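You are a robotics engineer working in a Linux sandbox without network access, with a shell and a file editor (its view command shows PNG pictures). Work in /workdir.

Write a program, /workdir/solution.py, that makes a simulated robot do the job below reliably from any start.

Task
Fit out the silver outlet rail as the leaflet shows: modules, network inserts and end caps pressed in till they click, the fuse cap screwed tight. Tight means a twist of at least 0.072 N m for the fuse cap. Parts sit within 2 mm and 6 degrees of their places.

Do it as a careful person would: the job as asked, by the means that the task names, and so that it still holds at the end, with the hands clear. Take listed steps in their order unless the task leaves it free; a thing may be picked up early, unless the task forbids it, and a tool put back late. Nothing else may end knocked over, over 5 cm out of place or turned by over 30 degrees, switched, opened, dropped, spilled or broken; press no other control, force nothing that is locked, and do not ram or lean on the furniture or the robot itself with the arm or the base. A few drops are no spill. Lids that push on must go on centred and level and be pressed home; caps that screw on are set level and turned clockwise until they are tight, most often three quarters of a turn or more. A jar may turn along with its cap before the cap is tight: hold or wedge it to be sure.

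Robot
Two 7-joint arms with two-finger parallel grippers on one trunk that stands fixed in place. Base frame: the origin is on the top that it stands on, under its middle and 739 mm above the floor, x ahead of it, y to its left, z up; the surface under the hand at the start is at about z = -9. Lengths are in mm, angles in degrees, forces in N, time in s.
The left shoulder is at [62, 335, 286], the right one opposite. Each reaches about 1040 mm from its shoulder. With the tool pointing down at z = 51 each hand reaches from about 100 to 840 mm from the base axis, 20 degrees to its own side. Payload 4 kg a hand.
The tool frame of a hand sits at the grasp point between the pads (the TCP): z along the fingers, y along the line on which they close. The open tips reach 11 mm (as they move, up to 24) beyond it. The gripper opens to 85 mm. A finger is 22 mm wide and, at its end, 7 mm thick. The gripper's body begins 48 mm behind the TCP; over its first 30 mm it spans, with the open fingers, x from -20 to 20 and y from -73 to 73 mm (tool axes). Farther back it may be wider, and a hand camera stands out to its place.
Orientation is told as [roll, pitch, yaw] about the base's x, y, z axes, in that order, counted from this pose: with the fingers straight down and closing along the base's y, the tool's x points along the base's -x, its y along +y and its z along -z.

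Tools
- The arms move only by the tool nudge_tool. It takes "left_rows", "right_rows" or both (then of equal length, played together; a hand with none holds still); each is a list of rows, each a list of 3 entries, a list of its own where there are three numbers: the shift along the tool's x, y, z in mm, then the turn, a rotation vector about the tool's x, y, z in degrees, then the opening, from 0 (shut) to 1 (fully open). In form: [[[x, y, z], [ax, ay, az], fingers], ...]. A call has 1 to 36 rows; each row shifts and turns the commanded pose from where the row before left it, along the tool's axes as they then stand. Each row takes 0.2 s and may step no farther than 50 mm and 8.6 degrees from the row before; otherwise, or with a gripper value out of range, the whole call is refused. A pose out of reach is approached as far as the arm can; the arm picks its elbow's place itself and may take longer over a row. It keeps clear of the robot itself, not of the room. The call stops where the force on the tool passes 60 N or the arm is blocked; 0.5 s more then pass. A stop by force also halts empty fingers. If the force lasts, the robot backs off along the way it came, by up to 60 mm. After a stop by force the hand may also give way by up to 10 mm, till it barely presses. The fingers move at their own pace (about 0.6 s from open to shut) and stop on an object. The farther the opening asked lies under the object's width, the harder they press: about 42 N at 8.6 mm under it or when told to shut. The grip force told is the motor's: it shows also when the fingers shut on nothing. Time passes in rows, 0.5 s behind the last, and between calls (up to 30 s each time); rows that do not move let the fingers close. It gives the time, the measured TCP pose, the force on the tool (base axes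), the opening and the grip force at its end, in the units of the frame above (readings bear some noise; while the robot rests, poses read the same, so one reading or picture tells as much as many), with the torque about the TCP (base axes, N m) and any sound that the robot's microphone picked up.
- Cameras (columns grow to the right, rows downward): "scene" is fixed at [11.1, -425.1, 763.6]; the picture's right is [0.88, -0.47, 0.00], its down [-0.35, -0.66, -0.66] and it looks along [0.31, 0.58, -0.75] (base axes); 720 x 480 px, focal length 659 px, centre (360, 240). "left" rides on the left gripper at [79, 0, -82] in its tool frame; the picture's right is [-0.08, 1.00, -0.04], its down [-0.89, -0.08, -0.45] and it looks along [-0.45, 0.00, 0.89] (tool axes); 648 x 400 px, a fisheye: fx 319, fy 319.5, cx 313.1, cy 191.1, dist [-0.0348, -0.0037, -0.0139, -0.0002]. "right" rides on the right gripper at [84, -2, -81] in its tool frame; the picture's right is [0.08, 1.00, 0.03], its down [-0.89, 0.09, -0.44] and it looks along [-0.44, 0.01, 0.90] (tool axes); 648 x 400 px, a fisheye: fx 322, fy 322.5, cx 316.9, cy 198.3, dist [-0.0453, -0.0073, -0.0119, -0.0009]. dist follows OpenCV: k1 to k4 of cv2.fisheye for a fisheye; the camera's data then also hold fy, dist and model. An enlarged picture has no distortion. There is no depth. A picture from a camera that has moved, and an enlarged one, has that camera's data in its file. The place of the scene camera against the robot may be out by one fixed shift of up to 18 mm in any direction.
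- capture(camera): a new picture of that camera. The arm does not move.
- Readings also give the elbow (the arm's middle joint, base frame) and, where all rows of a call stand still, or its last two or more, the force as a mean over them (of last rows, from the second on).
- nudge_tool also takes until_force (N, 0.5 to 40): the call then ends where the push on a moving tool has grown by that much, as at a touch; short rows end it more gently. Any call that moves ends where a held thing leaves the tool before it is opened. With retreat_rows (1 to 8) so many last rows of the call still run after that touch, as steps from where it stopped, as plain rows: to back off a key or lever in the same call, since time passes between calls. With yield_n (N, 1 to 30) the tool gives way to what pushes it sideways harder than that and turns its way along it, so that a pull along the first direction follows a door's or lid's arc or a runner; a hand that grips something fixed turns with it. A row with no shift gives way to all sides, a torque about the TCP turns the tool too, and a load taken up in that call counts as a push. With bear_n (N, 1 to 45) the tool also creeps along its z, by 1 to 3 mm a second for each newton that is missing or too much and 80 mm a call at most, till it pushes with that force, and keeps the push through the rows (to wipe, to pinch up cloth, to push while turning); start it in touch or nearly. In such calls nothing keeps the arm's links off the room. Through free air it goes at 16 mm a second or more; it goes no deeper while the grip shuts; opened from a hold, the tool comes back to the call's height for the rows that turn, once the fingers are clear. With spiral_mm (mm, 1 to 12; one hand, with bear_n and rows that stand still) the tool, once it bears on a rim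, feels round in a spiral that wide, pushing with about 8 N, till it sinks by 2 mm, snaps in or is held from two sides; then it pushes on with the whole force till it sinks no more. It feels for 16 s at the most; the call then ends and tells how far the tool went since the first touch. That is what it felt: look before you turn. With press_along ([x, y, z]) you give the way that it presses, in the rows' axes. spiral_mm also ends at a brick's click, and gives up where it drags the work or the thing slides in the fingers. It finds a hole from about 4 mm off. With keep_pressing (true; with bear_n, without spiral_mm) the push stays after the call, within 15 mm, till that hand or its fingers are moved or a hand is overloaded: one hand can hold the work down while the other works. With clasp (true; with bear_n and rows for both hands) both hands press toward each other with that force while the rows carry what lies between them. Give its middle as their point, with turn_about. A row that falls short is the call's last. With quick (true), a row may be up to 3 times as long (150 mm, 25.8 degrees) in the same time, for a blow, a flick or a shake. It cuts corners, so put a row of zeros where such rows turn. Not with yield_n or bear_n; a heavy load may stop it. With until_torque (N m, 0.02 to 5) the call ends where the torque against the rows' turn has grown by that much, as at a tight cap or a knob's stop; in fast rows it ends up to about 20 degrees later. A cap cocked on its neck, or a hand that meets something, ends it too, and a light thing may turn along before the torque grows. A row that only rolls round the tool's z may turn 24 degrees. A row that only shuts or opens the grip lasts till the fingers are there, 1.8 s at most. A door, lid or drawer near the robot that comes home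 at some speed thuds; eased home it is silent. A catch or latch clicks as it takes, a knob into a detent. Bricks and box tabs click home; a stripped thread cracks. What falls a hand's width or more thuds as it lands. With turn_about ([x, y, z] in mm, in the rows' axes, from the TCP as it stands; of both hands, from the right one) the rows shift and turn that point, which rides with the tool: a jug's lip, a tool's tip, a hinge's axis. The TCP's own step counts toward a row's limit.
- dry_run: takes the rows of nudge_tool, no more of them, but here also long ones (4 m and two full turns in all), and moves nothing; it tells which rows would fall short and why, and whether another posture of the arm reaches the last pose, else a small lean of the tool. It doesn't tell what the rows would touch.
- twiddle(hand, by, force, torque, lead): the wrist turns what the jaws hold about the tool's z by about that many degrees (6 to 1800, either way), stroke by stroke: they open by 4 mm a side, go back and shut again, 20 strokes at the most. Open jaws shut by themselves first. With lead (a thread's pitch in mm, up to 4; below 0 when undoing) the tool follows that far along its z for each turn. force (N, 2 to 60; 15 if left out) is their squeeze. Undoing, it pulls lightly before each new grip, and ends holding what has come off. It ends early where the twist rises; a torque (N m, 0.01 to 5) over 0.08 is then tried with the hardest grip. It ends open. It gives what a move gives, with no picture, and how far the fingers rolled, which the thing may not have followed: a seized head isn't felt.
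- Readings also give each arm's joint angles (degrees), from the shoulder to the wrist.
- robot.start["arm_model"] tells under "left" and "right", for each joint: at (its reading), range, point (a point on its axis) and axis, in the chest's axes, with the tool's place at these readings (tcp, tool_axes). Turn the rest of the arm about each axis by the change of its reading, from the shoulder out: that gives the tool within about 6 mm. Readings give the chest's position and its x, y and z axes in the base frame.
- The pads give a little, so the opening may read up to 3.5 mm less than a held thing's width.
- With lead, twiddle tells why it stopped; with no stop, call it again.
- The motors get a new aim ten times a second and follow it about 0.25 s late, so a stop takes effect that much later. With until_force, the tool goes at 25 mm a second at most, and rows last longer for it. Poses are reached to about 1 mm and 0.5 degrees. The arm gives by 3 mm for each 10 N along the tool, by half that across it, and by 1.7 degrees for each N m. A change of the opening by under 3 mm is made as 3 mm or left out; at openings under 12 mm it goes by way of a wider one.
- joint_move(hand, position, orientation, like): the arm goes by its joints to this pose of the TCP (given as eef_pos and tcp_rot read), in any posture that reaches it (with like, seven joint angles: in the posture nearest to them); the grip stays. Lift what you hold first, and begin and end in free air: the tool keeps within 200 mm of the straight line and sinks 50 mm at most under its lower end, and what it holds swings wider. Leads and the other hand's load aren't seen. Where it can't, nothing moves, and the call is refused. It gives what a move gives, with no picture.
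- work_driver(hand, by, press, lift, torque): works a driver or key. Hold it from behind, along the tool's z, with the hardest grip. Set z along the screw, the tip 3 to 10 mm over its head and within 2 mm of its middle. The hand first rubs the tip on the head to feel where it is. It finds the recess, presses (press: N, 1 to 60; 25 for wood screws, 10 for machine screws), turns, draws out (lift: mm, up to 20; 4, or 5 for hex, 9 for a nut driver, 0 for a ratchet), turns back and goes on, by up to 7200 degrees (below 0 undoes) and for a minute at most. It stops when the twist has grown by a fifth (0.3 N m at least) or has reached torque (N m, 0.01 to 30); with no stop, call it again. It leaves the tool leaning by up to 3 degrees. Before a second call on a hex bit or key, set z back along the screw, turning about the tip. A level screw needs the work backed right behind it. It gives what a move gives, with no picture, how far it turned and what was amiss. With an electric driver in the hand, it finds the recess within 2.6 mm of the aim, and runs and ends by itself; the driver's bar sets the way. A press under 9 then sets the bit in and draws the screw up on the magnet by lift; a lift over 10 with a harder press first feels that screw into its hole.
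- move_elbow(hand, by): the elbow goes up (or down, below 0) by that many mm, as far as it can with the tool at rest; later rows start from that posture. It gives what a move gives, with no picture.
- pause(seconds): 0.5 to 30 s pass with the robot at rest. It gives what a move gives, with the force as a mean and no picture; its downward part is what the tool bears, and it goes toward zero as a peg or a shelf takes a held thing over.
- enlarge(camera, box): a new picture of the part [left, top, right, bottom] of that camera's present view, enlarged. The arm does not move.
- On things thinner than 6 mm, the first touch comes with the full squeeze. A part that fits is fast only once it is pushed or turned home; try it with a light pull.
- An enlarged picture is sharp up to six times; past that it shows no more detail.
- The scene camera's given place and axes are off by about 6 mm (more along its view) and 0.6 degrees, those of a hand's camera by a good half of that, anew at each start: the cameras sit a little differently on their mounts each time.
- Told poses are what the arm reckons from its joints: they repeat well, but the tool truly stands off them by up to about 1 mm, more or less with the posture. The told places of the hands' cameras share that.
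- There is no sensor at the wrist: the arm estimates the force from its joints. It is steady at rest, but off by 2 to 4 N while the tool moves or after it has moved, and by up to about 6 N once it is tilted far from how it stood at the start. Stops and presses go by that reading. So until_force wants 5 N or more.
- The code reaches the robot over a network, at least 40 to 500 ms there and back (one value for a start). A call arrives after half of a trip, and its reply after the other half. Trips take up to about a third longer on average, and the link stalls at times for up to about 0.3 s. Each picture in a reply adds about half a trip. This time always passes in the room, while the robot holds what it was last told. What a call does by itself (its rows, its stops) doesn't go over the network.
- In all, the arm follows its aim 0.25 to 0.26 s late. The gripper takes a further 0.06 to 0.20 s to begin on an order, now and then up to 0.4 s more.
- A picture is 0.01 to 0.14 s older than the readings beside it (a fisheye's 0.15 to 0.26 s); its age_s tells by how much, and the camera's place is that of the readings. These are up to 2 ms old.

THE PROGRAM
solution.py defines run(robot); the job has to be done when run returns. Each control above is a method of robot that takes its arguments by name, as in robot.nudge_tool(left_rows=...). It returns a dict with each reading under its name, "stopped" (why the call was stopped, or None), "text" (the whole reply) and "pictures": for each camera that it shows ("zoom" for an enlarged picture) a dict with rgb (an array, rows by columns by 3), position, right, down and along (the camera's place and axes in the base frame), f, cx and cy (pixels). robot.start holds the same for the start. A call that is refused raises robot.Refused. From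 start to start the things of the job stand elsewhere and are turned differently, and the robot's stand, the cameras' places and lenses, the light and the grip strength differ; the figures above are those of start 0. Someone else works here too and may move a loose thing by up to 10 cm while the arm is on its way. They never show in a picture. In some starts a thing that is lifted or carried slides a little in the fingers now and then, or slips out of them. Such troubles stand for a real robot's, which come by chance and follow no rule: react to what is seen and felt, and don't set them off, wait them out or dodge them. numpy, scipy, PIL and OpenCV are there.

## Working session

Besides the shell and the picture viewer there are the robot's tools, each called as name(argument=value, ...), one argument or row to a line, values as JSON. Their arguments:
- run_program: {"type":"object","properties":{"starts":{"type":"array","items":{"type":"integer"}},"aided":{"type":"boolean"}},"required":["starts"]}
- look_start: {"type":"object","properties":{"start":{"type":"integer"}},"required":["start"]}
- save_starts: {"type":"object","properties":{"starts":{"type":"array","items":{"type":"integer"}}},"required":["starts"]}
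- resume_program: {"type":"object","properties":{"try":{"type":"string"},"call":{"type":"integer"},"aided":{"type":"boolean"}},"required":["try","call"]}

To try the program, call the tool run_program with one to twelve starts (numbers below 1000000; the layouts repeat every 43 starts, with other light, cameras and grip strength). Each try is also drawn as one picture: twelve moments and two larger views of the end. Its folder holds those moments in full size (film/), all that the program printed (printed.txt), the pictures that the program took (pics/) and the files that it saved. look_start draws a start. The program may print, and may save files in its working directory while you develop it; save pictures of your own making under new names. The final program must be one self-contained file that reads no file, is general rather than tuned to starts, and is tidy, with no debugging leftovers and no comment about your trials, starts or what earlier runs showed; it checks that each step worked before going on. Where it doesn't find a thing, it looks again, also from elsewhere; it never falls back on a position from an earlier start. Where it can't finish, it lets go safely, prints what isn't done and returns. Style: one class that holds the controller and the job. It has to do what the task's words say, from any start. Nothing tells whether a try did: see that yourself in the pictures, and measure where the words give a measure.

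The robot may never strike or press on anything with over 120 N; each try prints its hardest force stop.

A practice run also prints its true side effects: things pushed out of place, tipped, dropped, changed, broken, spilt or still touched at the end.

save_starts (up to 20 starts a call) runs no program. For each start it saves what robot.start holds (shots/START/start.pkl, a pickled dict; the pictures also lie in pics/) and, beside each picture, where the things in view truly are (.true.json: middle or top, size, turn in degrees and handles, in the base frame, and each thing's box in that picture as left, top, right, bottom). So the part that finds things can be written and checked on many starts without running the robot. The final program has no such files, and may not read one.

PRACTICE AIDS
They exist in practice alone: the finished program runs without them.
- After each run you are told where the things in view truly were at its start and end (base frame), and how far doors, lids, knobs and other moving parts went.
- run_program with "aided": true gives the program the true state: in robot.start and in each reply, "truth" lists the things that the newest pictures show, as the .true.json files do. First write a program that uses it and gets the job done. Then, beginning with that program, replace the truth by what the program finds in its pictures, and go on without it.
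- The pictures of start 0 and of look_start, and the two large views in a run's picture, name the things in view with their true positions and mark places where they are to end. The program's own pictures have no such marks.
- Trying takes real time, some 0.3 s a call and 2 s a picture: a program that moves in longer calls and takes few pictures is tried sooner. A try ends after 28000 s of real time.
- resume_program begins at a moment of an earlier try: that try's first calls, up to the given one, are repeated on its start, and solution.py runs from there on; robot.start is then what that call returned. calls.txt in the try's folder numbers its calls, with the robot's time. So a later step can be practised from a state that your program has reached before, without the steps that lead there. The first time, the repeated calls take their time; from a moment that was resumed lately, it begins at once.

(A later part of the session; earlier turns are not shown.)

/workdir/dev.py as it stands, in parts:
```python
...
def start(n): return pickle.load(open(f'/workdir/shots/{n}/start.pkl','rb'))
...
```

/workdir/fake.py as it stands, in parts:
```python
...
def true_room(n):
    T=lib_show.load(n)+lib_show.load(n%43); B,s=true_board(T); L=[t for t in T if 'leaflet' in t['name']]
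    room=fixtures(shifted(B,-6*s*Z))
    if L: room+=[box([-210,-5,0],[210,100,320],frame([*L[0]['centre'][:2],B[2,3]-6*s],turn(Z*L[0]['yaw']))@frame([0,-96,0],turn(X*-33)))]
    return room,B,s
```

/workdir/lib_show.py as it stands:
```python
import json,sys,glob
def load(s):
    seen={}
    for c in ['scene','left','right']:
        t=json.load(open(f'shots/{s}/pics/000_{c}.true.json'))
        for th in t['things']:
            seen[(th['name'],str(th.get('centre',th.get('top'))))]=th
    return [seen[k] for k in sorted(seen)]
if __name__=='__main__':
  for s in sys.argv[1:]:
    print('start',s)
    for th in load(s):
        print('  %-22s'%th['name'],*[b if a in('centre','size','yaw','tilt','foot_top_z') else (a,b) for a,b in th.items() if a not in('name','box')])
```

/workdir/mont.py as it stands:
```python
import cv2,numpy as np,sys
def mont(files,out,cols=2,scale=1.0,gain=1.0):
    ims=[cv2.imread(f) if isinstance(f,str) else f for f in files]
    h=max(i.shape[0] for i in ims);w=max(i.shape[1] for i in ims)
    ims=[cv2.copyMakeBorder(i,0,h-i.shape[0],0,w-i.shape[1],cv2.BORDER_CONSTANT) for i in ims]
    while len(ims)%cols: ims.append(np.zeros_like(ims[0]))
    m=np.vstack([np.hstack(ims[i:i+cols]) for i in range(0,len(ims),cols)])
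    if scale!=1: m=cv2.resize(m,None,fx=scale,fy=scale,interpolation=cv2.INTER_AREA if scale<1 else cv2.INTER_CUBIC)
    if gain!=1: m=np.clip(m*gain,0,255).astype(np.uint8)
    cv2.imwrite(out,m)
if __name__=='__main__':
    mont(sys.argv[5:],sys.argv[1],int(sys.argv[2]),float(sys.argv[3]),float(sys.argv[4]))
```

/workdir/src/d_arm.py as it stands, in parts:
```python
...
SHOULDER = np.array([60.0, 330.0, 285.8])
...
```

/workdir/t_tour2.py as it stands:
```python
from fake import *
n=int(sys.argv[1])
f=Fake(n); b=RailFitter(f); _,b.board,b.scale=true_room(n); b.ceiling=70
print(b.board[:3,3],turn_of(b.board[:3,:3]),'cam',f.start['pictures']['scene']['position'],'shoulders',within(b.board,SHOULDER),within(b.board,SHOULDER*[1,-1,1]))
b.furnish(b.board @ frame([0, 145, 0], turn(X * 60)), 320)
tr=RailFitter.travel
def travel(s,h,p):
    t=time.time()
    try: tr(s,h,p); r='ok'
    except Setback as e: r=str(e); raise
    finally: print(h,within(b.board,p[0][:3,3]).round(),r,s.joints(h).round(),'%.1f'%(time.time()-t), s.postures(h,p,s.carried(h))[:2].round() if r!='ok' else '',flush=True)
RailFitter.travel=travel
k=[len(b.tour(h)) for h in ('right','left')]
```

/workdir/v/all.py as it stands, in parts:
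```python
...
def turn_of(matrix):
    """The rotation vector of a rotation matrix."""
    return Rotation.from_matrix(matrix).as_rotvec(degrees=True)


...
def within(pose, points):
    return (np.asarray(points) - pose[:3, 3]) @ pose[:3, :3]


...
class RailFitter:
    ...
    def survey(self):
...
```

run_program(
  starts=[43,44,45,46,47,48,49,55,58,67,81,85],
  aided=true,
)

```text
start 43: the program ran to its end; ended at 96 s after 41 calls; force stops 0; side effects: none; picture: runs/023_start43/film.png
truly, at the start (base frame, mm): black switch module middle [307.0, 76.0, 13.0], turned -56.0 degrees; grey fuse module middle [411.0, 278.0, 10.0], turned -119.0 degrees; white mains module middle [357.0, 2.0, 12.0], turned -73.0 degrees; white mains module middle [422.0, 11.0, 11.0], turned 135.0 degrees; red backup module middle [349.0, 286.0, 12.0], turned -137.0 degrees; green charger module middle [297.0, -63.0, 12.0], turned -88.0 degrees; yellow video module middle [343.0, 174.0, 12.0], turned -54.0 degrees; teal data module middle [383.0, 102.0, 12.0], turned -171.0 degrees; fuse cap middle [441.0, -68.0, 3.0], turned 81.0 degrees; network insert middle [349.0, -108.0, 3.0], turned -55.0 degrees; blue end cap middle [291.0, 221.0, 5.0], turned -13.0 degrees; network insert middle [281.0, -166.0, 3.0], turned -160.0 degrees; blue end cap middle [401.0, -143.0, 16.0], turned 90.0 degrees; outlet rail leaflet middle [570.0, 167.0, 123.0], turned -83.0 degrees; outlet kit board middle [292.0, 45.0, -1.0], turned -86.0 degrees; outlet rail middle [221.0, 41.0, 12.0], turned -86.0 degrees
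truly, at the end (base frame, mm): black switch module middle [307.0, 76.0, 13.0], turned -56.0 degrees; grey fuse module middle [411.0, 278.0, 10.0], turned -119.0 degrees; white mains module middle [357.0, 2.0, 12.0], turned -73.0 degrees; white mains module middle [422.0, 11.0, 11.0], turned 135.0 degrees; red backup module middle [349.0, 286.0, 12.0], turned -137.0 degrees; green charger module middle [297.0, -63.0, 12.0], turned -88.0 degrees; yellow video module middle [343.0, 174.0, 12.0], turned -54.0 degrees; teal data module middle [383.0, 102.0, 12.0], turned -171.0 degrees; fuse cap middle [441.0, -68.0, 3.0], turned 81.0 degrees; network insert middle [349.0, -108.0, 3.0], turned -55.0 degrees; blue end cap middle [291.0, 221.0, 5.0], turned -13.0 degrees; network insert middle [281.0, -166.0, 3.0], turned -160.0 degrees; blue end cap middle [401.0, -143.0, 16.0], turned 90.0 degrees; teal t-shirt middle [298.0, -371.0, 32.0], its own corners (two of the hem, then the upper outer ends) [[436.0, -406.0, -8.0], [298.0, -390.0, -8.0], [379.0, -289.0, -7.0], [372.0, -445.0, -9.0]], the middle of its top edge [157.0, -370.0, 0.0], 13% lying open

start 44: the program ran to its end; ended at 94 s after 37 calls; force stops 0; side effects: none; picture: runs/023_start44/film.png
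truly, at the start (base frame, mm): black switch module middle [389.0, 206.0, 20.0], turned 144.0 degrees; grey fuse module middle [505.0, 363.0, 18.0], turned -180.0 degrees; white mains module middle [376.0, 133.0, 18.0], turned -9.0 degrees; white mains module middle [445.0, 68.0, 18.0], turned -116.0 degrees; red backup module middle [422.0, 323.0, 18.0], turned 140.0 degrees; green charger module middle [512.0, 242.0, 18.0], turned -70.0 degrees; yellow video module middle [351.0, 47.0, 18.0], turned -50.0 degrees; teal data module middle [454.0, 170.0, 18.0], turned 146.0 degrees; fuse cap middle [454.0, -10.0, 16.0], turned 108.0 degrees; network insert middle [465.0, 20.0, 9.0], turned -15.0 degrees; blue end cap middle [444.0, 410.0, 10.0], turned 97.0 degrees; network insert middle [403.0, -135.0, 9.0], turned 149.0 degrees; blue end cap middle [303.0, -44.0, 10.0], turned 29.0 degrees; outlet rail leaflet middle [624.0, 50.0, 127.0], turned -105.0 degrees; outlet kit board middle [361.0, 150.0, 4.0], turned -105.0 degrees; teal t-shirt middle [237.0, -247.0, 35.0], its own corners (two of the hem, then the upper outer ends) [[357.0, -324.0, -4.0], [232.0, -265.0, -4.0], [339.0, -194.0, -3.0], [284.0, -341.0, -5.0]], the middle of its top edge [104.0, -203.0, 4.0], 13% lying open
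truly, at the end (base frame, mm): black switch module middle [389.0, 206.0, 20.0], turned 144.0 degrees; grey fuse module middle [505.0, 363.0, 18.0], turned -180.0 degrees; white mains module middle [376.0, 133.0, 18.0], turned -9.0 degrees; white mains module middle [445.0, 68.0, 18.0], turned -116.0 degrees; red backup module middle [422.0, 323.0, 18.0], turned 140.0 degrees; green charger module middle [512.0, 242.0, 18.0], turned -70.0 degrees; yellow video module middle [351.0, 47.0, 18.0], turned -50.0 degrees; teal data module middle [454.0, 170.0, 18.0], turned 146.0 degrees; fuse cap middle [454.0, -10.0, 16.0], turned 108.0 degrees; network insert middle [465.0, 20.0, 9.0], turned -15.0 degrees; blue end cap middle [444.0, 410.0, 10.0], turned 97.0 degrees; network insert middle [403.0, -135.0, 9.0], turned 149.0 degrees; blue end cap middle [303.0, -44.0, 10.0], turned 29.0 degrees; teal t-shirt middle [237.0, -247.0, 35.0], its own corners (two of the hem, then the upper outer ends) [[357.0, -324.0, -4.0], [232.0, -265.0, -4.0], [339.0, -194.0, -3.0], [284.0, -341.0, -5.0]], the middle of its top edge [104.0, -203.0, 4.0], 13% lying open

start 45: the program ran to its end; ended at 93 s after 36 calls; force stops 0; side effects: none; picture: runs/023_start45/film.png
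truly, at the start (base frame, mm): black switch module middle [388.0, 14.0, 21.0], turned -34.0 degrees; grey fuse module middle [476.0, 412.0, 17.0], turned -99.0 degrees; white mains module middle [436.0, 151.0, 24.0], turned 10.0 degrees; white mains module middle [472.0, 72.0, 24.0], turned 172.0 degrees; red backup module middle [320.0, 385.0, 24.0], turned 99.0 degrees; green charger module middle [321.0, 308.0, 24.0], turned 24.0 degrees; yellow video module middle [365.0, 196.0, 24.0], turned -42.0 degrees; teal data module middle [343.0, 74.0, 24.0], turned 167.0 degrees; fuse cap middle [456.0, 7.0, 22.0], turned -121.0 degrees; network insert middle [472.0, -62.0, 14.0], turned -163.0 degrees; blue end cap middle [425.0, 322.0, 16.0], turned 24.0 degrees; network insert middle [492.0, -79.0, 14.0], turned -97.0 degrees; blue end cap middle [407.0, -94.0, 16.0], turned 161.0 degrees; outlet rail leaflet middle [622.0, 167.0, 132.0], turned -82.0 degrees; teal t-shirt middle [371.0, -290.0, 41.0], its own corners (two of the hem, then the upper outer ends) [[512.0, -314.0, 1.0], [374.0, -308.0, 1.0], [445.0, -202.0, 2.0], [452.0, -358.0, 0.0]], the middle of its top edge [232.0, -301.0, 9.0], 13% lying open; outlet kit board middle [331.0, 124.0, 9.0], turned -82.0 degrees
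truly, at the end (base frame, mm): black switch module middle [388.0, 14.0, 21.0], turned -34.0 degrees; grey fuse module middle [476.0, 412.0, 17.0], turned -99.0 degrees; white mains module middle [436.0, 151.0, 24.0], turned 10.0 degrees; white mains module middle [472.0, 72.0, 24.0], turned 172.0 degrees; red backup module middle [320.0, 385.0, 24.0], turned 99.0 degrees; green charger module middle [321.0, 308.0, 24.0], turned 24.0 degrees; yellow video module middle [365.0, 196.0, 24.0], turned -42.0 degrees; teal data module middle [343.0, 74.0, 24.0], turned 167.0 degrees; fuse cap middle [456.0, 7.0, 22.0], turned -121.0 degrees; network insert middle [472.0, -62.0, 14.0], turned -163.0 degrees; blue end cap middle [425.0, 322.0, 16.0], turned 24.0 degrees; network insert middle [492.0, -79.0, 14.0], turned -97.0 degrees; blue end cap middle [407.0, -94.0, 16.0], turned 161.0 degrees; teal t-shirt middle [371.0, -290.0, 41.0], its own corners (two of the hem, then the upper outer ends) [[512.0, -314.0, 1.0], [374.0, -308.0, 1.0], [445.0, -202.0, 2.0], [452.0, -358.0, 0.0]], the middle of its top edge [232.0, -301.0, 9.0], 13% lying open

start 46: the program ran to its end; ended at 87 s after 9 calls; force stops 0; side effects: none; picture: runs/023_start46/film.png
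truly, at the start (base frame, mm): black switch module middle [344.0, -34.0, 11.0], turned -107.0 degrees; grey fuse module middle [459.0, 331.0, 13.0], turned 74.0 degrees; white mains module middle [398.0, 30.0, 14.0], turned 172.0 degrees; white mains module middle [324.0, 46.0, 14.0], turned -103.0 degrees; red backup module middle [347.0, 277.0, 14.0], turned -104.0 degrees; green charger module middle [391.0, 342.0, 14.0], turned -87.0 degrees; yellow video module middle [402.0, 144.0, 14.0], turned -21.0 degrees; teal data module middle [466.0, 105.0, 7.0], turned 176.0 degrees; fuse cap middle [469.0, -29.0, 4.0], turned 33.0 degrees; network insert middle [346.0, -92.0, 4.0], turned -149.0 degrees; blue end cap middle [419.0, 287.0, 18.0], turned 94.0 degrees; network insert middle [250.0, -169.0, 4.0], turned -84.0 degrees; blue end cap middle [398.0, -151.0, 6.0], turned -5.0 degrees; outlet rail leaflet middle [604.0, 76.0, 123.0], turned -95.0 degrees; teal t-shirt middle [264.0, -317.0, 32.0], its own corners (two of the hem, then the upper outer ends) [[397.0, -370.0, -8.0], [263.0, -336.0, -8.0], [355.0, -246.0, -7.0], [328.0, -401.0, -8.0]], the middle of its top edge [126.0, -299.0, 0.0], 13% lying open; outlet kit board middle [313.0, 96.0, 0.0], turned -94.0 degrees
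truly, at the end (base frame, mm): black switch module middle [344.0, -34.0, 11.0], turned -107.0 degrees; grey fuse module middle [459.0, 331.0, 13.0], turned 74.0 degrees; white mains module middle [398.0, 30.0, 14.0], turned 172.0 degrees; white mains module middle [324.0, 46.0, 14.0], turned -103.0 degrees; red backup module middle [347.0, 277.0, 14.0], turned -104.0 degrees; green charger module middle [391.0, 342.0, 14.0], turned -87.0 degrees; yellow video module middle [402.0, 144.0, 14.0], turned -21.0 degrees; teal data module middle [466.0, 105.0, 7.0], turned 176.0 degrees; fuse cap middle [469.0, -29.0, 4.0], turned 33.0 degrees; network insert middle [346.0, -92.0, 4.0], turned -149.0 degrees; blue end cap middle [419.0, 287.0, 18.0], turned 94.0 degrees; network insert middle [250.0, -169.0, 4.0], turned -84.0 degrees; blue end cap middle [398.0, -151.0, 6.0], turned -5.0 degrees; outlet kit board middle [313.0, 96.0, 0.0], turned -94.0 degrees; outlet rail middle [237.0, 102.0, 14.0], turned -94.0 degrees; outlet rail leaflet middle [604.0, 76.0, 123.0], turned -95.0 degrees

start 47: the program ran to its end; ended at 118 s after 40 calls; force stops 0; side effects: none; picture: runs/023_start47/film.png
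truly, at the start (base frame, mm): black switch module middle [369.0, -254.0, 10.0], turned 52.0 degrees; grey fuse module middle [407.0, 87.0, 12.0], turned 99.0 degrees; white mains module middle [421.0, -209.0, 12.0], turned -166.0 degrees; white mains module middle [432.0, -68.0, 12.0], turned -57.0 degrees; red backup module middle [325.0, 25.0, 12.0], turned 1.0 degrees; green charger module middle [353.0, -128.0, 12.0], turned -126.0 degrees; yellow video module middle [493.0, 1.0, 6.0], turned 175.0 degrees; teal data module middle [320.0, -197.0, 12.0], turned 152.0 degrees; fuse cap middle [411.0, -324.0, 9.0], turned -93.0 degrees; network insert middle [347.0, -310.0, 3.0], turned 58.0 degrees; blue end cap middle [426.0, 45.0, 16.0], turned 91.0 degrees; network insert middle [309.0, -313.0, 3.0], turned -86.0 degrees; blue end cap middle [413.0, -383.0, 5.0], turned 154.0 degrees; outlet kit board middle [326.0, -150.0, -1.0], turned -92.0 degrees; outlet rail middle [253.0, -148.0, 13.0], turned -92.0 degrees; outlet rail leaflet middle [619.0, -159.0, 123.0], turned -92.0 degrees
truly, at the end (base frame, mm): black switch module middle [369.0, -254.0, 10.0], turned 52.0 degrees; grey fuse module middle [407.0, 87.0, 12.0], turned 99.0 degrees; white mains module middle [421.0, -209.0, 12.0], turned -166.0 degrees; white mains module middle [432.0, -68.0, 12.0], turned -57.0 degrees; red backup module middle [325.0, 25.0, 12.0], turned 1.0 degrees; green charger module middle [353.0, -128.0, 12.0], turned -126.0 degrees; yellow video module middle [493.0, 1.0, 6.0], turned 175.0 degrees; teal data module middle [320.0, -197.0, 12.0], turned 152.0 degrees; fuse cap middle [411.0, -324.0, 9.0], turned -93.0 degrees; network insert middle [347.0, -310.0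, 3.0], turned 58.0 degrees; blue end cap middle [426.0, 45.0, 16.0], turned 91.0 degrees; network insert middle [309.0, -313.0, 3.0], turned -86.0 degrees; blue end cap middle [413.0, -383.0, 5.0], turned 154.0 degrees; teal t-shirt middle [294.0, -566.0, 31.0], its own corners (two of the hem, then the upper outer ends) [[429.0, -613.0, -8.0], [293.0, -584.0, -8.0], [382.0, -491.0, -7.0], [361.0, -646.0, -9.0]], the middle of its top edge [154.0, -552.0, -1.0], 13% lying open

start 48: the program ran to its end; ended at 88 s after 36 calls; force stops 0; side effects: none; picture: runs/023_start48/film.png
truly, at the start (base frame, mm): black switch module middle [286.0, -221.0, 12.0], turned 51.0 degrees; grey fuse module middle [390.0, 123.0, 14.0], turned 65.0 degrees; white mains module middle [335.0, -50.0, 14.0], turned 27.0 degrees; white mains module middle [408.0, -42.0, 14.0], turned 61.0 degrees; red backup module middle [303.0, 177.0, 14.0], turned 73.0 degrees; green charger module middle [382.0, 27.0, 14.0], turned 65.0 degrees; yellow video module middle [403.0, 223.0, 14.0], turned 79.0 degrees; teal data module middle [453.0, 58.0, 11.0], turned -88.0 degrees; fuse cap middle [386.0, -97.0, 11.0], turned -25.0 degrees; network insert middle [324.0, -181.0, 8.0], turned -22.0 degrees; blue end cap middle [463.0, 151.0, 1.0], turned 16.0 degrees; network insert middle [451.0, -234.0, 5.0], turned -64.0 degrees; blue end cap middle [472.0, -150.0, 4.0], turned 5.0 degrees; outlet rail leaflet middle [613.0, 15.0, 125.0], turned -85.0 degrees; outlet kit board middle [320.0, -10.0, 1.0], turned -85.0 degrees; outlet rail middle [248.0, -16.0, 14.0], turned -85.0 degrees
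truly, at the end (base frame, mm): black switch module middle [286.0, -221.0, 12.0], turned 51.0 degrees; grey fuse module middle [390.0, 123.0, 14.0], turned 65.0 degrees; white mains module middle [335.0, -50.0, 14.0], turned 27.0 degrees; white mains module middle [408.0, -42.0, 14.0], turned 61.0 degrees; red backup module middle [303.0, 177.0, 14.0], turned 73.0 degrees; green charger module middle [382.0, 27.0, 14.0], turned 65.0 degrees; yellow video module middle [403.0, 223.0, 14.0], turned 79.0 degrees; teal data module middle [453.0, 58.0, 11.0], turned -88.0 degrees; fuse cap middle [386.0, -97.0, 11.0], turned -25.0 degrees; network insert middle [324.0, -181.0, 8.0], turned -22.0 degrees; blue end cap middle [463.0, 151.0, 1.0], turned 16.0 degrees; network insert middle [451.0, -234.0, 5.0], turned -64.0 degrees; blue end cap middle [472.0, -150.0, 4.0], turned 5.0 degrees; teal t-shirt middle [336.0, -426.0, 33.0], its own corners (two of the hem, then the upper outer ends) [[475.0, -458.0, -6.0], [337.0, -444.0, -7.0], [415.0, -342.0, -5.0], [412.0, -498.0, -7.0]], the middle of its top edge [195.0, -429.0, 1.0], 13% lying open

start 49: the program ran to its end; ended at 82 s after 34 calls; force stops 0; side effects: none; picture: runs/023_start49/film.png
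truly, at the start (base frame, mm): black switch module middle [361.0, 126.0, 17.0], turned -107.0 degrees; grey fuse module middle [439.0, 329.0, 10.0], turned -129.0 degrees; white mains module middle [356.0, -28.0, 15.0], turned -166.0 degrees; white mains module middle [484.0, -16.0, 13.0], turned 12.0 degrees; red backup module middle [392.0, 212.0, 15.0], turned -97.0 degrees; green charger module middle [358.0, -99.0, 15.0], turned 95.0 degrees; yellow video module middle [386.0, 54.0, 15.0], turned 25.0 degrees; teal data module middle [515.0, 91.0, 10.0], turned -171.0 degrees; fuse cap middle [434.0, -110.0, 14.0], turned -97.0 degrees; network insert middle [372.0, -153.0, 7.0], turned 159.0 degrees; blue end cap middle [469.0, 234.0, 8.0], turned -74.0 degrees; network insert middle [424.0, -278.0, 1.0], turned -45.0 degrees; blue end cap middle [435.0, -175.0, 8.0], turned -174.0 degrees; outlet rail leaflet middle [641.0, -44.0, 127.0], turned -97.0 degrees; outlet kit board middle [355.0, 17.0, 3.0], turned -97.0 degrees; teal t-shirt middle [288.0, -394.0, 35.0], its own corners (two of the hem, then the upper outer ends) [[418.0, -453.0, -4.0], [285.0, -413.0, -4.0], [382.0, -328.0, -3.0], [348.0, -480.0, -5.0]], the middle of its top edge [150.0, -369.0, 3.0], 13% lying open
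truly, at the end (base frame, mm): black switch module middle [361.0, 126.0, 17.0], turned -107.0 degrees; grey fuse module middle [439.0, 329.0, 10.0], turned -129.0 degrees; white mains module middle [356.0, -28.0, 15.0], turned -166.0 degrees; white mains module middle [484.0, -16.0, 13.0], turned 12.0 degrees; red backup module middle [392.0, 212.0, 15.0], turned -97.0 degrees; green charger module middle [358.0, -99.0, 15.0], turned 95.0 degrees; yellow video module middle [386.0, 54.0, 15.0], turned 25.0 degrees; teal data module middle [515.0, 91.0, 10.0], turned -171.0 degrees; fuse cap middle [434.0, -110.0, 14.0], turned -97.0 degrees; network insert middle [372.0, -153.0, 7.0], turned 159.0 degrees; blue end cap middle [469.0, 234.0, 8.0], turned -74.0 degrees; network insert middle [424.0, -278.0, 1.0], turned -45.0 degrees; blue end cap middle [435.0, -175.0, 8.0], turned -174.0 degrees; teal t-shirt middle [288.0, -394.0, 35.0], its own corners (two of the hem, then the upper outer ends) [[418.0, -453.0, -4.0], [285.0, -413.0, -4.0], [382.0, -328.0, -3.0], [348.0, -480.0, -5.0]], the middle of its top edge [150.0, -369.0, 3.0], 13% lying open

start 55: the program ran to its end; ended at 77 s after 34 calls; force stops 0; side effects: none; picture: runs/023_start55/film.png
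truly, at the start (base frame, mm): black switch module middle [274.0, -123.0, 18.0], turned 131.0 degrees; grey fuse module middle [303.0, -333.0, 16.0], turned -70.0 degrees; white mains module middle [286.0, -58.0, 16.0], turned 96.0 degrees; white mains module middle [379.0, -285.0, 16.0], turned -74.0 degrees; red backup module middle [306.0, -245.0, 16.0], turned -31.0 degrees; green charger module middle [303.0, -168.0, 16.0], turned -77.0 degrees; yellow video module middle [412.0, 30.0, 8.0], turned 10.0 degrees; teal data module middle [377.0, -192.0, 16.0], turned -67.0 degrees; fuse cap middle [345.0, -352.0, 11.0], turned 89.0 degrees; network insert middle [246.0, -441.0, 8.0], turned -65.0 degrees; blue end cap middle [363.0, -64.0, 20.0], turned -143.0 degrees; network insert middle [254.0, -499.0, 2.0], turned 41.0 degrees; blue end cap middle [341.0, -437.0, 9.0], turned -67.0 degrees; outlet rail leaflet middle [556.0, -229.0, 128.0], turned -92.0 degrees; outlet kit board middle [282.0, -224.0, 3.0], turned -87.0 degrees; teal t-shirt middle [287.0, -641.0, 36.0], its own corners (two of the hem, then the upper outer ends) [[425.0, -676.0, -3.0], [288.0, -659.0, -4.0], [368.0, -559.0, -2.0], [361.0, -715.0, -4.0]], the middle of its top edge [147.0, -640.0, 4.0], 13% lying open
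truly, at the end (base frame, mm): black switch module middle [274.0, -123.0, 18.0], turned 131.0 degrees; grey fuse module middle [303.0, -333.0, 16.0], turned -70.0 degrees; white mains module middle [286.0, -58.0, 16.0], turned 96.0 degrees; white mains module middle [379.0, -285.0, 16.0], turned -74.0 degrees; red backup module middle [306.0, -245.0, 16.0], turned -31.0 degrees; green charger module middle [303.0, -168.0, 16.0], turned -77.0 degrees; yellow video module middle [412.0, 30.0, 8.0], turned 10.0 degrees; teal data module middle [377.0, -192.0, 16.0], turned -67.0 degrees; fuse cap middle [345.0, -352.0, 11.0], turned 89.0 degrees; network insert middle [246.0, -441.0, 8.0], turned -65.0 degrees; blue end cap middle [363.0, -64.0, 20.0], turned -143.0 degrees; network insert middle [254.0, -499.0, 2.0], turned 41.0 degrees; blue end cap middle [341.0, -437.0, 9.0], turned -67.0 degrees; teal t-shirt middle [287.0, -641.0, 36.0], its own corners (two of the hem, then the upper outer ends) [[425.0, -676.0, -3.0], [288.0, -659.0, -4.0], [368.0, -559.0, -2.0], [361.0, -715.0, -4.0]], the middle of its top edge [147.0, -640.0, 4.0], 13% lying open

start 58: the program ran to its end; ended at 269 s after 92 calls; force stops 1, the hardest at 65 N; side effects: none; picture: runs/023_start58/film.png
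truly, at the start (base frame, mm): black switch module middle [366.0, -170.0, 10.0], turned -76.0 degrees; grey fuse module middle [214.0, 139.0, 13.0], turned 27.0 degrees; white mains module middle [419.0, -98.0, 13.0], turned 32.0 degrees; white mains module middle [334.0, -115.0, 13.0], turned 36.0 degrees; red backup module middle [232.0, 76.0, 13.0], turned 101.0 degrees; green charger module middle [289.0, 175.0, 13.0], turned -49.0 degrees; yellow video module middle [295.0, -61.0, 13.0], turned -155.0 degrees; teal data module middle [389.0, 4.0, 13.0], turned 90.0 degrees; fuse cap middle [525.0, -122.0, 4.0], turned 154.0 degrees; network insert middle [409.0, -238.0, 7.0], turned 77.0 degrees; blue end cap middle [311.0, 98.0, 16.0], turned 13.0 degrees; network insert middle [384.0, -335.0, 4.0], turned -61.0 degrees; blue end cap middle [487.0, -207.0, 5.0], turned 122.0 degrees; teal t-shirt middle [502.0, -465.0, 32.0], its own corners (two of the hem, then the upper outer ends) [[642.0, -433.0, -8.0], [511.0, -481.0, -8.0], [537.0, -355.0, -7.0], [602.0, -497.0, -8.0]], the middle of its top edge [377.0, -528.0, 0.0], 13% lying open; outlet rail leaflet middle [544.0, 73.0, 123.0], turned -58.0 degrees
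truly, at the end (base frame, mm): black switch module middle [366.0, -170.0, 10.0], turned -76.0 degrees; grey fuse module middle [214.0, 139.0, 13.0], turned 27.0 degrees; white mains module middle [419.0, -98.0, 13.0], turned 32.0 degrees; white mains module middle [334.0, -115.0, 13.0], turned 36.0 degrees; red backup module middle [232.0, 76.0, 13.0], turned 101.0 degrees; green charger module middle [289.0, 175.0, 13.0], turned -49.0 degrees; yellow video module middle [295.0, -61.0, 13.0], turned -155.0 degrees; teal data module middle [389.0, 4.0, 13.0], turned 90.0 degrees; fuse cap middle [525.0, -122.0, 4.0], turned 154.0 degrees; network insert middle [409.0, -238.0, 7.0], turned 77.0 degrees; blue end cap middle [311.0, 98.0, 16.0], turned 13.0 degrees; network insert middle [384.0, -335.0, 4.0], turned -61.0 degrees; blue end cap middle [487.0, -207.0, 5.0], turned 122.0 degrees; teal t-shirt middle [502.0, -465.0, 32.0], its own corners (two of the hem, then the upper outer ends) [[642.0, -433.0, -8.0], [511.0, -481.0, -8.0], [537.0, -355.0, -7.0], [602.0, -497.0, -8.0]], the middle of its top edge [377.0, -528.0, 0.0], 13% lying open

start 67: the program ran to its end; ended at 80 s after 38 calls; force stops 0; side effects: none; picture: runs/023_start67/film.png
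truly, at the start (base frame, mm): black switch module middle [188.0, -282.0, 13.0], turned 102.0 degrees; grey fuse module middle [491.0, 87.0, 9.0], turned -4.0 degrees; white mains module middle [371.0, 134.0, 15.0], turned -48.0 degrees; white mains module middle [384.0, -122.0, 15.0], turned 106.0 degrees; red backup module middle [302.0, -128.0, 15.0], turned 30.0 degrees; green charger module middle [361.0, -30.0, 15.0], turned 162.0 degrees; yellow video module middle [355.0, 237.0, 9.0], turned 168.0 degrees; teal data module middle [443.0, -31.0, 15.0], turned 40.0 degrees; fuse cap middle [474.0, -178.0, 6.0], turned 84.0 degrees; network insert middle [262.0, -274.0, 6.0], turned -97.0 degrees; blue end cap middle [442.0, 142.0, 8.0], turned -4.0 degrees; network insert middle [291.0, -345.0, 0.0], turned -32.0 degrees; blue end cap middle [374.0, -261.0, 8.0], turned 164.0 degrees; outlet rail leaflet middle [604.0, -113.0, 126.0], turned -100.0 degrees; teal t-shirt middle [224.0, -467.0, 34.0], its own corners (two of the hem, then the upper outer ends) [[352.0, -532.0, -5.0], [221.0, -485.0, -6.0], [321.0, -405.0, -4.0], [281.0, -556.0, -6.0]], the middle of its top edge [88.0, -435.0, 2.0], 13% lying open; outlet kit board middle [310.0, -59.0, 2.0], turned -99.0 degrees
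truly, at the end (base frame, mm): black switch module middle [188.0, -282.0, 13.0], turned 102.0 degrees; grey fuse module middle [491.0, 87.0, 9.0], turned -4.0 degrees; white mains module middle [371.0, 134.0, 15.0], turned -48.0 degrees; white mains module middle [384.0, -122.0, 15.0], turned 106.0 degrees; red backup module middle [302.0, -128.0, 15.0], turned 30.0 degrees; green charger module middle [361.0, -30.0, 15.0], turned 162.0 degrees; yellow video module middle [355.0, 237.0, 9.0], turned 168.0 degrees; teal data module middle [443.0, -31.0, 15.0], turned 40.0 degrees; fuse cap middle [474.0, -178.0, 6.0], turned 84.0 degrees; network insert middle [262.0, -274.0, 6.0], turned -97.0 degrees; blue end cap middle [442.0, 142.0, 8.0], turned -4.0 degrees; network insert middle [291.0, -345.0, 0.0], turned -32.0 degrees; blue end cap middle [374.0, -261.0, 8.0], turned 164.0 degrees; teal t-shirt middle [224.0, -467.0, 34.0], its own corners (two of the hem, then the upper outer ends) [[352.0, -532.0, -5.0], [221.0, -485.0, -6.0], [321.0, -405.0, -4.0], [281.0, -556.0, -6.0]], the middle of its top edge [88.0, -435.0, 2.0], 13% lying open

start 81: the program ran to its end; ended at 90 s after 36 calls; force stops 0; side effects: none; picture: runs/023_start81/film.png
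truly, at the start (base frame, mm): black switch module middle [356.0, -30.0, 15.0], turned -175.0 degrees; grey fuse module middle [331.0, 407.0, 11.0], turned 77.0 degrees; white mains module middle [240.0, 265.0, 17.0], turned 145.0 degrees; white mains module middle [378.0, 38.0, 17.0], turned -78.0 degrees; red backup module middle [280.0, 59.0, 17.0], turned -170.0 degrees; green charger module middle [275.0, 195.0, 17.0], turned 26.0 degrees; yellow video module middle [327.0, 108.0, 17.0], turned -147.0 degrees; teal data module middle [425.0, 137.0, 14.0], turned 20.0 degrees; fuse cap middle [298.0, -97.0, 14.0], turned 97.0 degrees; network insert middle [334.0, -79.0, 12.0], turned -104.0 degrees; blue end cap middle [350.0, 241.0, 21.0], turned -76.0 degrees; network insert middle [456.0, -158.0, 3.0], turned -79.0 degrees; blue end cap middle [302.0, -35.0, 10.0], turned 27.0 degrees; outlet rail leaflet middle [572.0, 116.0, 128.0], turned -82.0 degrees; teal t-shirt middle [323.0, -341.0, 36.0], its own corners (two of the hem, then the upper outer ends) [[464.0, -365.0, -3.0], [325.0, -359.0, -3.0], [397.0, -253.0, -2.0], [403.0, -409.0, -4.0]], the middle of its top edge [183.0, -352.0, 4.0], 13% lying open; outlet kit board middle [282.0, 73.0, 4.0], turned -82.0 degrees
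truly, at the end (base frame, mm): black switch module middle [356.0, -30.0, 15.0], turned -175.0 degrees; grey fuse module middle [331.0, 407.0, 11.0], turned 77.0 degrees; white mains module middle [240.0, 265.0, 17.0], turned 145.0 degrees; white mains module middle [378.0, 38.0, 17.0], turned -78.0 degrees; red backup module middle [280.0, 59.0, 17.0], turned -170.0 degrees; green charger module middle [275.0, 195.0, 17.0], turned 26.0 degrees; yellow video module middle [327.0, 108.0, 17.0], turned -147.0 degrees; teal data module middle [425.0, 137.0, 14.0], turned 20.0 degrees; fuse cap middle [298.0, -97.0, 14.0], turned 97.0 degrees; network insert middle [334.0, -79.0, 12.0], turned -104.0 degrees; blue end cap middle [350.0, 241.0, 21.0], turned -76.0 degrees; network insert middle [456.0, -158.0, 3.0], turned -79.0 degrees; blue end cap middle [302.0, -35.0, 10.0], turned 27.0 degrees; teal t-shirt middle [323.0, -341.0, 36.0], its own corners (two of the hem, then the upper outer ends) [[464.0, -365.0, -3.0], [325.0, -359.0, -3.0], [397.0, -253.0, -2.0], [403.0, -409.0, -4.0]], the middle of its top edge [183.0, -352.0, 4.0], 13% lying open

start 85: the program ran to its end; ended at 120 s after 45 calls; force stops 0; side effects: none; picture: runs/023_start85/film.png
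truly, at the start (base frame, mm): black switch module middle [259.0, -264.0, 12.0], turned 9.0 degrees; grey fuse module middle [215.0, 59.0, 14.0], turned 78.0 degrees; white mains module middle [265.0, 115.0, 14.0], turned -169.0 degrees; white mains module middle [343.0, -50.0, 14.0], turned 27.0 degrees; red backup module middle [275.0, -168.0, 14.0], turned -100.0 degrees; green charger module middle [331.0, 11.0, 14.0], turned 105.0 degrees; yellow video module middle [258.0, -68.0, 14.0], turned 97.0 degrees; teal data module middle [359.0, -152.0, 14.0], turned -89.0 degrees; fuse cap middle [352.0, -191.0, 8.0], turned -166.0 degrees; network insert middle [279.0, -328.0, 5.0], turned -147.0 degrees; blue end cap middle [333.0, 70.0, 18.0], turned 17.0 degrees; network insert middle [306.0, -373.0, 5.0], turned 4.0 degrees; blue end cap middle [336.0, -302.0, 6.0], turned -147.0 degrees; teal t-shirt middle [301.0, -537.0, 32.0], its own corners (two of the hem, then the upper outer ends) [[442.0, -557.0, -8.0], [304.0, -555.0, -8.0], [372.0, -447.0, -7.0], [383.0, -603.0, -8.0]], the middle of its top edge [161.0, -552.0, 0.0], 13% lying open; outlet rail leaflet middle [529.0, -164.0, 123.0], turned -81.0 degrees; outlet kit board middle [249.0, -124.0, 0.0], turned -80.0 degrees
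truly, at the end (base frame, mm): black switch module middle [259.0, -264.0, 12.0], turned 9.0 degrees; grey fuse module middle [215.0, 59.0, 14.0], turned 78.0 degrees; white mains module middle [265.0, 115.0, 14.0], turned -169.0 degrees; white mains module middle [343.0, -50.0, 14.0], turned 27.0 degrees; red backup module middle [275.0, -168.0, 14.0], turned -100.0 degrees; green charger module middle [331.0, 11.0, 14.0], turned 105.0 degrees; yellow video module middle [258.0, -68.0, 14.0], turned 97.0 degrees; teal data module middle [359.0, -152.0, 14.0], turned -89.0 degrees; fuse cap middle [352.0, -191.0, 8.0], turned -166.0 degrees; network insert middle [279.0, -328.0, 5.0], turned -147.0 degrees; blue end cap middle [333.0, 70.0, 18.0], turned 17.0 degrees; network insert middle [306.0, -373.0, 5.0], turned 4.0 degrees; blue end cap middle [336.0, -302.0, 6.0], turned -147.0 degrees; teal t-shirt middle [301.0, -537.0, 32.0], its own corners (two of the hem, then the upper outer ends) [[442.0, -557.0, -8.0], [304.0, -555.0, -8.0], [372.0, -447.0, -7.0], [383.0, -603.0, -8.0]], the middle of its top edge [161.0, -552.0, 0.0], 13% lying open
```

```bash
cd /workdir && cut -c1-260 runs/023_start46/log.txt; echo; grep -n -B2 -A2 -i "stop\|REFUSED" runs/023_start58/log.txt | cut -c1-330 | head -30; cat > t_a.py <<'E'
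from dev import *
for n in (46,58):
    V,T,B,s=pickle.load(open(f'runs/023_start{n}/survey.pkl','rb')); print(len(V),B[:3,3],turn_of(B[:3,:3]),s, start(n)['pictures']['scene']['position'],start(n)['left_joint angles'],start(n)['right_joint angles'])
E
python t_a.py
```

```text
#1 8s travel<go_to_any joint l [476.7, 423.3, 241.0] [-2.1, 5.5, 0.9] F [1.0, 0.1, -0.7] op 85.1 q [  31   44   82   91  -40   89 -128] dq 1 
#2 11s travel<go_to_any joint l [351.2, 600.4, 228.5] [0.1, 0.1, 0.0] F [-0.4, 0.7, -0.5] op 85.1 q [  9  54 103 104 -52  92 -80] dq 2 
#3 13s move<travel nudge r rows=9 [309.2, -92.2, 242.0] [-0.2, -5.0, 56.2] F [-1.3, 0.7, -0.5] op 85.1 
#4 56s travel<go_to_any joint r [368.9, -73.4, 243.3] [-0.2, 0.1, 166.0] F [-2.4, 1.2, -1.1] op 85.1 q [ 167  -48   86  101   48   85 -102] dq 3 

17-#17 69s travel<go_to_any joint l [-365.7, 417.3, 826.0] [102.3, 19.6, 54.7] F [-4.5, -2.5, 1.4] op 85.3 q [-101  -38   41   91   -1   17  -45] dq 0 
18-#18 71s travel<go_to_any joint l [-400.0, 587.3, 843.3] [108.0, 46.2, 57.8] F [-4.0, -4.1, 0.4] op 85.3 q [-79 -25  52  85  14   7 -35] dq 2 
19:#19 78s travel<go_to_any joint l [60.7, 388.3, 1091.9] [-151.1, 17.7, 130.5] F [-5.9, -1.5, 0.0] op 85.3 q [ 35 -30 -22  81 142  78  19] dq 99 ['the left upper arm leant on something, up to 43 N', 'stopped (left hand): the arm was blocked (upper arm on something outside)']
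20-#20 82s travel<go_to_any joint l [57.5, 281.5, 1000.4] [-140.4, 11.8, 78.2] F [-4.1, -1.0, 1.0] op 85.3 q [ 56 -37 -40  89 114  78  12] dq 9 ['the left upper arm leant on something, up to 24 N']
21-#21 84s travel<go_to_any joint l [-83.1, 178.3, 836.9] [-124.4, 11.0, 32.2] F [-1.4, -0.7, 2.8] op 85.3 q [ 70 -40 -63  96  86  79  -6] dq 18 
--
24-#24 91s travel<go_to_any joint l [76.6, 75.0, 492.1] [58.3, 59.2, -156.2] F [-2.1, 0.0, 0.0] op 85.3 q [ 47 -50 -51 121  29  54 -98] dq 58 
25-#25 96s travel<go_to_any joint l [201.1, 39.1, 400.5] [49.3, 3.2, -116.9] F [-0.4, 0.9, -0.5] op 85.3 q [-19 -61 -36 119 -42  64 -77] dq 0 
26:#26 REFUSED joint_move left joint_move was refused: it found no way there; nothing moved [ -57.  -50.  -42.  117.  -63.   77. -113.] [-19. -61. -36. 119. -42.  64. -77.]
27-#27 103s travel<go_to_any joint l [235.7, 52.6, 292.6] [-19.4, 14.7, 116.3] F [0.2, 0.4, -0.5] op 85.3 q [-34 -43 -61 117 -33  64  42] dq 0 
28-#28 110s travel<go_to_any joint l [220.6, 56.4, 248.0] [-0.1, -5.2, -9.2] F [2.3, 0.4, -1.1] op 85.3 q [-49 -22 -88 114 -22  64 158] dq 4 
--
30-#30 120s travel<go_to_any joint l [646.7, -160.5, 447.9] [-33.0, 56.0, 111.3] F [-1.0, 2.2, -1.2] op 85.3 q [-104  -38 -116   74  -63   29   53] dq 1 
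31-#31 122s travel<go_to_any joint l [735.6, -241.4, 590.0] [94.3, 66.0, -113.3] F [-2.6, 1.7, -0.5] op 85.3 q [-117  -46 -132   53  -66    0   10] dq 1 
32:#32 REFUSED joint_move left joint_move was refused: it found no way there; nothing moved [-110.  -56. -117.   68.  -28.  -25.   35.] [-117.  -46. -132.   53.  -66.    0.   10.]
33-#33 126s travel<go_to_any joint l [625.5, -317.9, 345.0] [49.5, 25.5, -152.6] F [0.8, -0.5, 0.6] op 85.3 q [-112  -52 -129   53  -55   36  -36] dq 4 
34-#34 130s travel<go_to_any joint l [476.9, -223.6, 170.2] [13.1, 3.0, -129.1] F [1.1, -0.2, -0.6] op 85.3 q [-108  -58 -128   53  -40   71  -84] dq 3 
--
37-#37 140s travel<go_to_any joint l [452.7, 35.1, 232.2] [20.7, 61.4, -80.2] F [-3.2, -1.4, -1.9] op 85.3 q [-100  -75 -105   52   -7  104 -110] dq 4 
38-#38 143s travel<go_to_any joint l [447.8, 110.6, 538.6] [-146.8, 74.2, 114.7] F [-3.3, -2.2, -2.7] op 85.3 q [-100  -67  -98   57   38  103  -72] dq 22 
39:#39 REFUSED joint_move left joint_move was refused: it found no way there; nothing moved [-105.  -85.  -72.   42.   34.   53.  -38.] [-100.  -67.  -98.   57.   38.  103.  -72.]
40-#40 147s travel<go_to_any joint l [602.3, 3.6, 626.3] [-124.5, 32.2, 112.7] F [-5.5, -1.0, -1.6] op 85.3 q [-101  -63 -106   56   60   70  -46] dq 18 
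41-#41 149s travel<go_to_any joint l [669.8, -184.0, 641.8] [-122.4, -21.0, 101.4] F [-2.8, 1.9, -0.6] op 85.3 q [-100  -64 -102   57   80   33  -21] dq 34 
--
45-#45 161s travel<go_to_any joint l [400.4, -498.7, 620.3] [-150.8, -65.7, 70.9] F [0.1, -1.4, 2.1] op 85.3 q [ -95  -61 -106   54    8  -45   91] dq 64 
46-#46 163s travel<go_to_any joint l [331.7, -474.7, 695.7] [-142.4, -37.3, 42.5] F [-1.6, -2.7, 0.7] op 85.3 q [ -93  -62 -106   53  -13  -56   76] dq 74 
47:#47 168s travel<go_to_any joint l [193.5, -428.1, 800.3] [-132.9, -40.5, 11.4] F [-3.2, -1.8, 0.4] op 85.3 q [-90 -62 -69  52 -11 -66  25] dq 76 ['the left forearm leant on something, up to 30 N', 'stopped (left hand): the arm was blocked']
48-#48 171s travel<go_to_any joint l [227.7, -515.1, 737.3] [-151.9, -64.0, 54.6] F [-1.2, -1.7, 2.3] op 85.3 q [-94 -73 -42  45 -15 -46  36] dq 0 
49-#49 174s travel<go_to_any joint l [237.1, -597.3, 628.2] [137.6, -63.9, 139.9] F [-1.6, -0.4, 1.3] op 85.3 q [-99 -84 -16  37 -18 -26  49] dq 1 
--
8 [315.52  91.54  -1.55] [ -0.     0.   -94.05] 1.0075577781469818 [195.1 763.  594.7] [54.0, 33.2, 61.2, 77.7, -28.9, 85.4, -174.9] [144.6, -42.7, 81.2, 97.4, 42.1, 90.5, 113.7]
18 [307.54 -94.8    0.57] [ -0.01   0.   -59.44] 0.9703298524126053 [-219.2  141.2  864.4] [-120.4, -41.6, -75.1, 112.1, -40.3, 82.8, -124.0] [28.4, 18.8, 63.9, 96.2, -17.4, 75.8, -141.3]
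```

```bash
cd /workdir && timeout 100 python t_tour2.py 46; python - <<'E'
from fake import *
for n in range(43):
    _,B,s=true_room(n); a,b=within(B,SHOULDER),within(B,SHOULDER*[1,-1,1]); q=start(n)
    if max(a[1],b[1])>-160: print(n,a.round(),b.round(),q['left_joint angles'],q['right_joint angles'])
E
```

```text
[313.    96.    -2.96] [ -0.  -0. -94.] cam [195.1 763.  594.7] shoulders [-215.78 -268.71  288.76] [ 442.61 -222.67  288.76]
left [-510.   -0.  230.] ok [  3.  68. 118. 103. -61. 109. -69.] 0.0 
right [183.   7. 244.] ok [162. -49.  73. 115.  50.  83. 134.] 0.0 
right [ 34. -54.  89.] the right arm finds no way [162. -49.  73. 115.  50.  83. 134.] 9.4 [[  82.   66.   39.   60.  -22.  102. -156.]
 [  77.   64.   28.   60.  -15.  100. -161.]]
right [ 45. -29.  89.] the right arm finds no way [162. -49.  73. 115.  50.  83. 134.] 10.4 [[  77.   68.   49.   61.  -36.  107. -161.]
 [  46.   65.  -28.   59.   15.  100.  161.]]
right [ 31. -82.  89.] the right arm finds no way [162. -49.  73. 115.  50.  83. 134.] 9.5 [[  82.   60.   17.   65.   -1.   94. -157.]
 [  77.   59.    6.   65.    7.   94. -163.]]
right [ 44. -57.  89.] the right arm finds no way [162. -49.  73. 115.  50.  83. 134.] 9.9 [[  78.   62.   28.   64.  -15.   98. -161.]
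 [  82.   64.   39.   64.  -22.  100. -155.]]
right [ 14.  53. 245.] the right arm finds no way [162. -49.  73. 115.  50.  83. 134.] 10.7 [[  77.   34.   41.   79.  -22.   75.  -99.]
 [  69.   31.   26.   79.  -14.   73. -106.]]
right [ 15.  51. 245.] the right arm finds no way [162. -49.  73. 115.  50.  83. 134.] 10.7 [[  77.   33.   41.   80.  -22.   75. -119.]
 [  69.   31.   26.   79.  -14.   73. -126.]]
right [ 13.  54. 245.] the right arm finds no way [162. -49.  73. 115.  50.  83. 134.] 11.4 [[ 77.  34.  41.  79. -22.  75. -79.]
 [ 68.  31.  26.  79. -14.  73. -86.]]
right [  4.  47. 196.] the right arm finds no way [162. -49.  73. 115.  50.  83. 134.] 11.0 [[  77.   37.   39.   83.  -24.   69.  -99.]
 [  69.   34.   25.   83.  -15.   66. -106.]]
right [ 20. -70. 134.] the right arm finds no way [162. -49.  73. 115.  50.  83. 134.] 10.7 [[ 78.  40.  38.  95. -42.  71. -32.]
 [ 69.  37.  24.  95. -34.  66. -39.]]
7 [-394. -159.  283.] [ 246. -319.  283.] [8.2, 35.6, -36.9, 63.1, 20.5, 87.3, 139.5] [-29.3, 16.1, -61.2, 92.9, 14.1, 79.3, 146.2]
15 [-493.    8.  289.] [  73. -332.  289.] [-105.5, -40.4, -75.8, 112.3, -39.4, 81.7, -139.5] [-4.4, 20.3, 35.7, 82.4, -11.8, 81.1, -139.8]
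34 [-455. -108.  284.] [ 190. -245.  284.] [12.9, 40.3, -66.1, 82.3, 36.8, 80.8, 100.6] [105.4, -50.0, 75.0, 90.7, 49.0, 100.9, 154.2]
41 [-471. -126.  281.] [ 180. -229.  281.] [19.4, 38.4, -59.7, 75.3, 32.6, 84.1, 103.5] [-78.8, -21.6, -40.2, 113.3, -13.8, 83.8, -137.8]
42 [-480. -107.  289.] [ 170. -222.  289.] [19.8, 37.2, -38.9, 72.1, 22.8, 78.3, 122.6] [-131.1, -41.2, -66.8, 98.4, -37.7, 98.4, -115.8]
```

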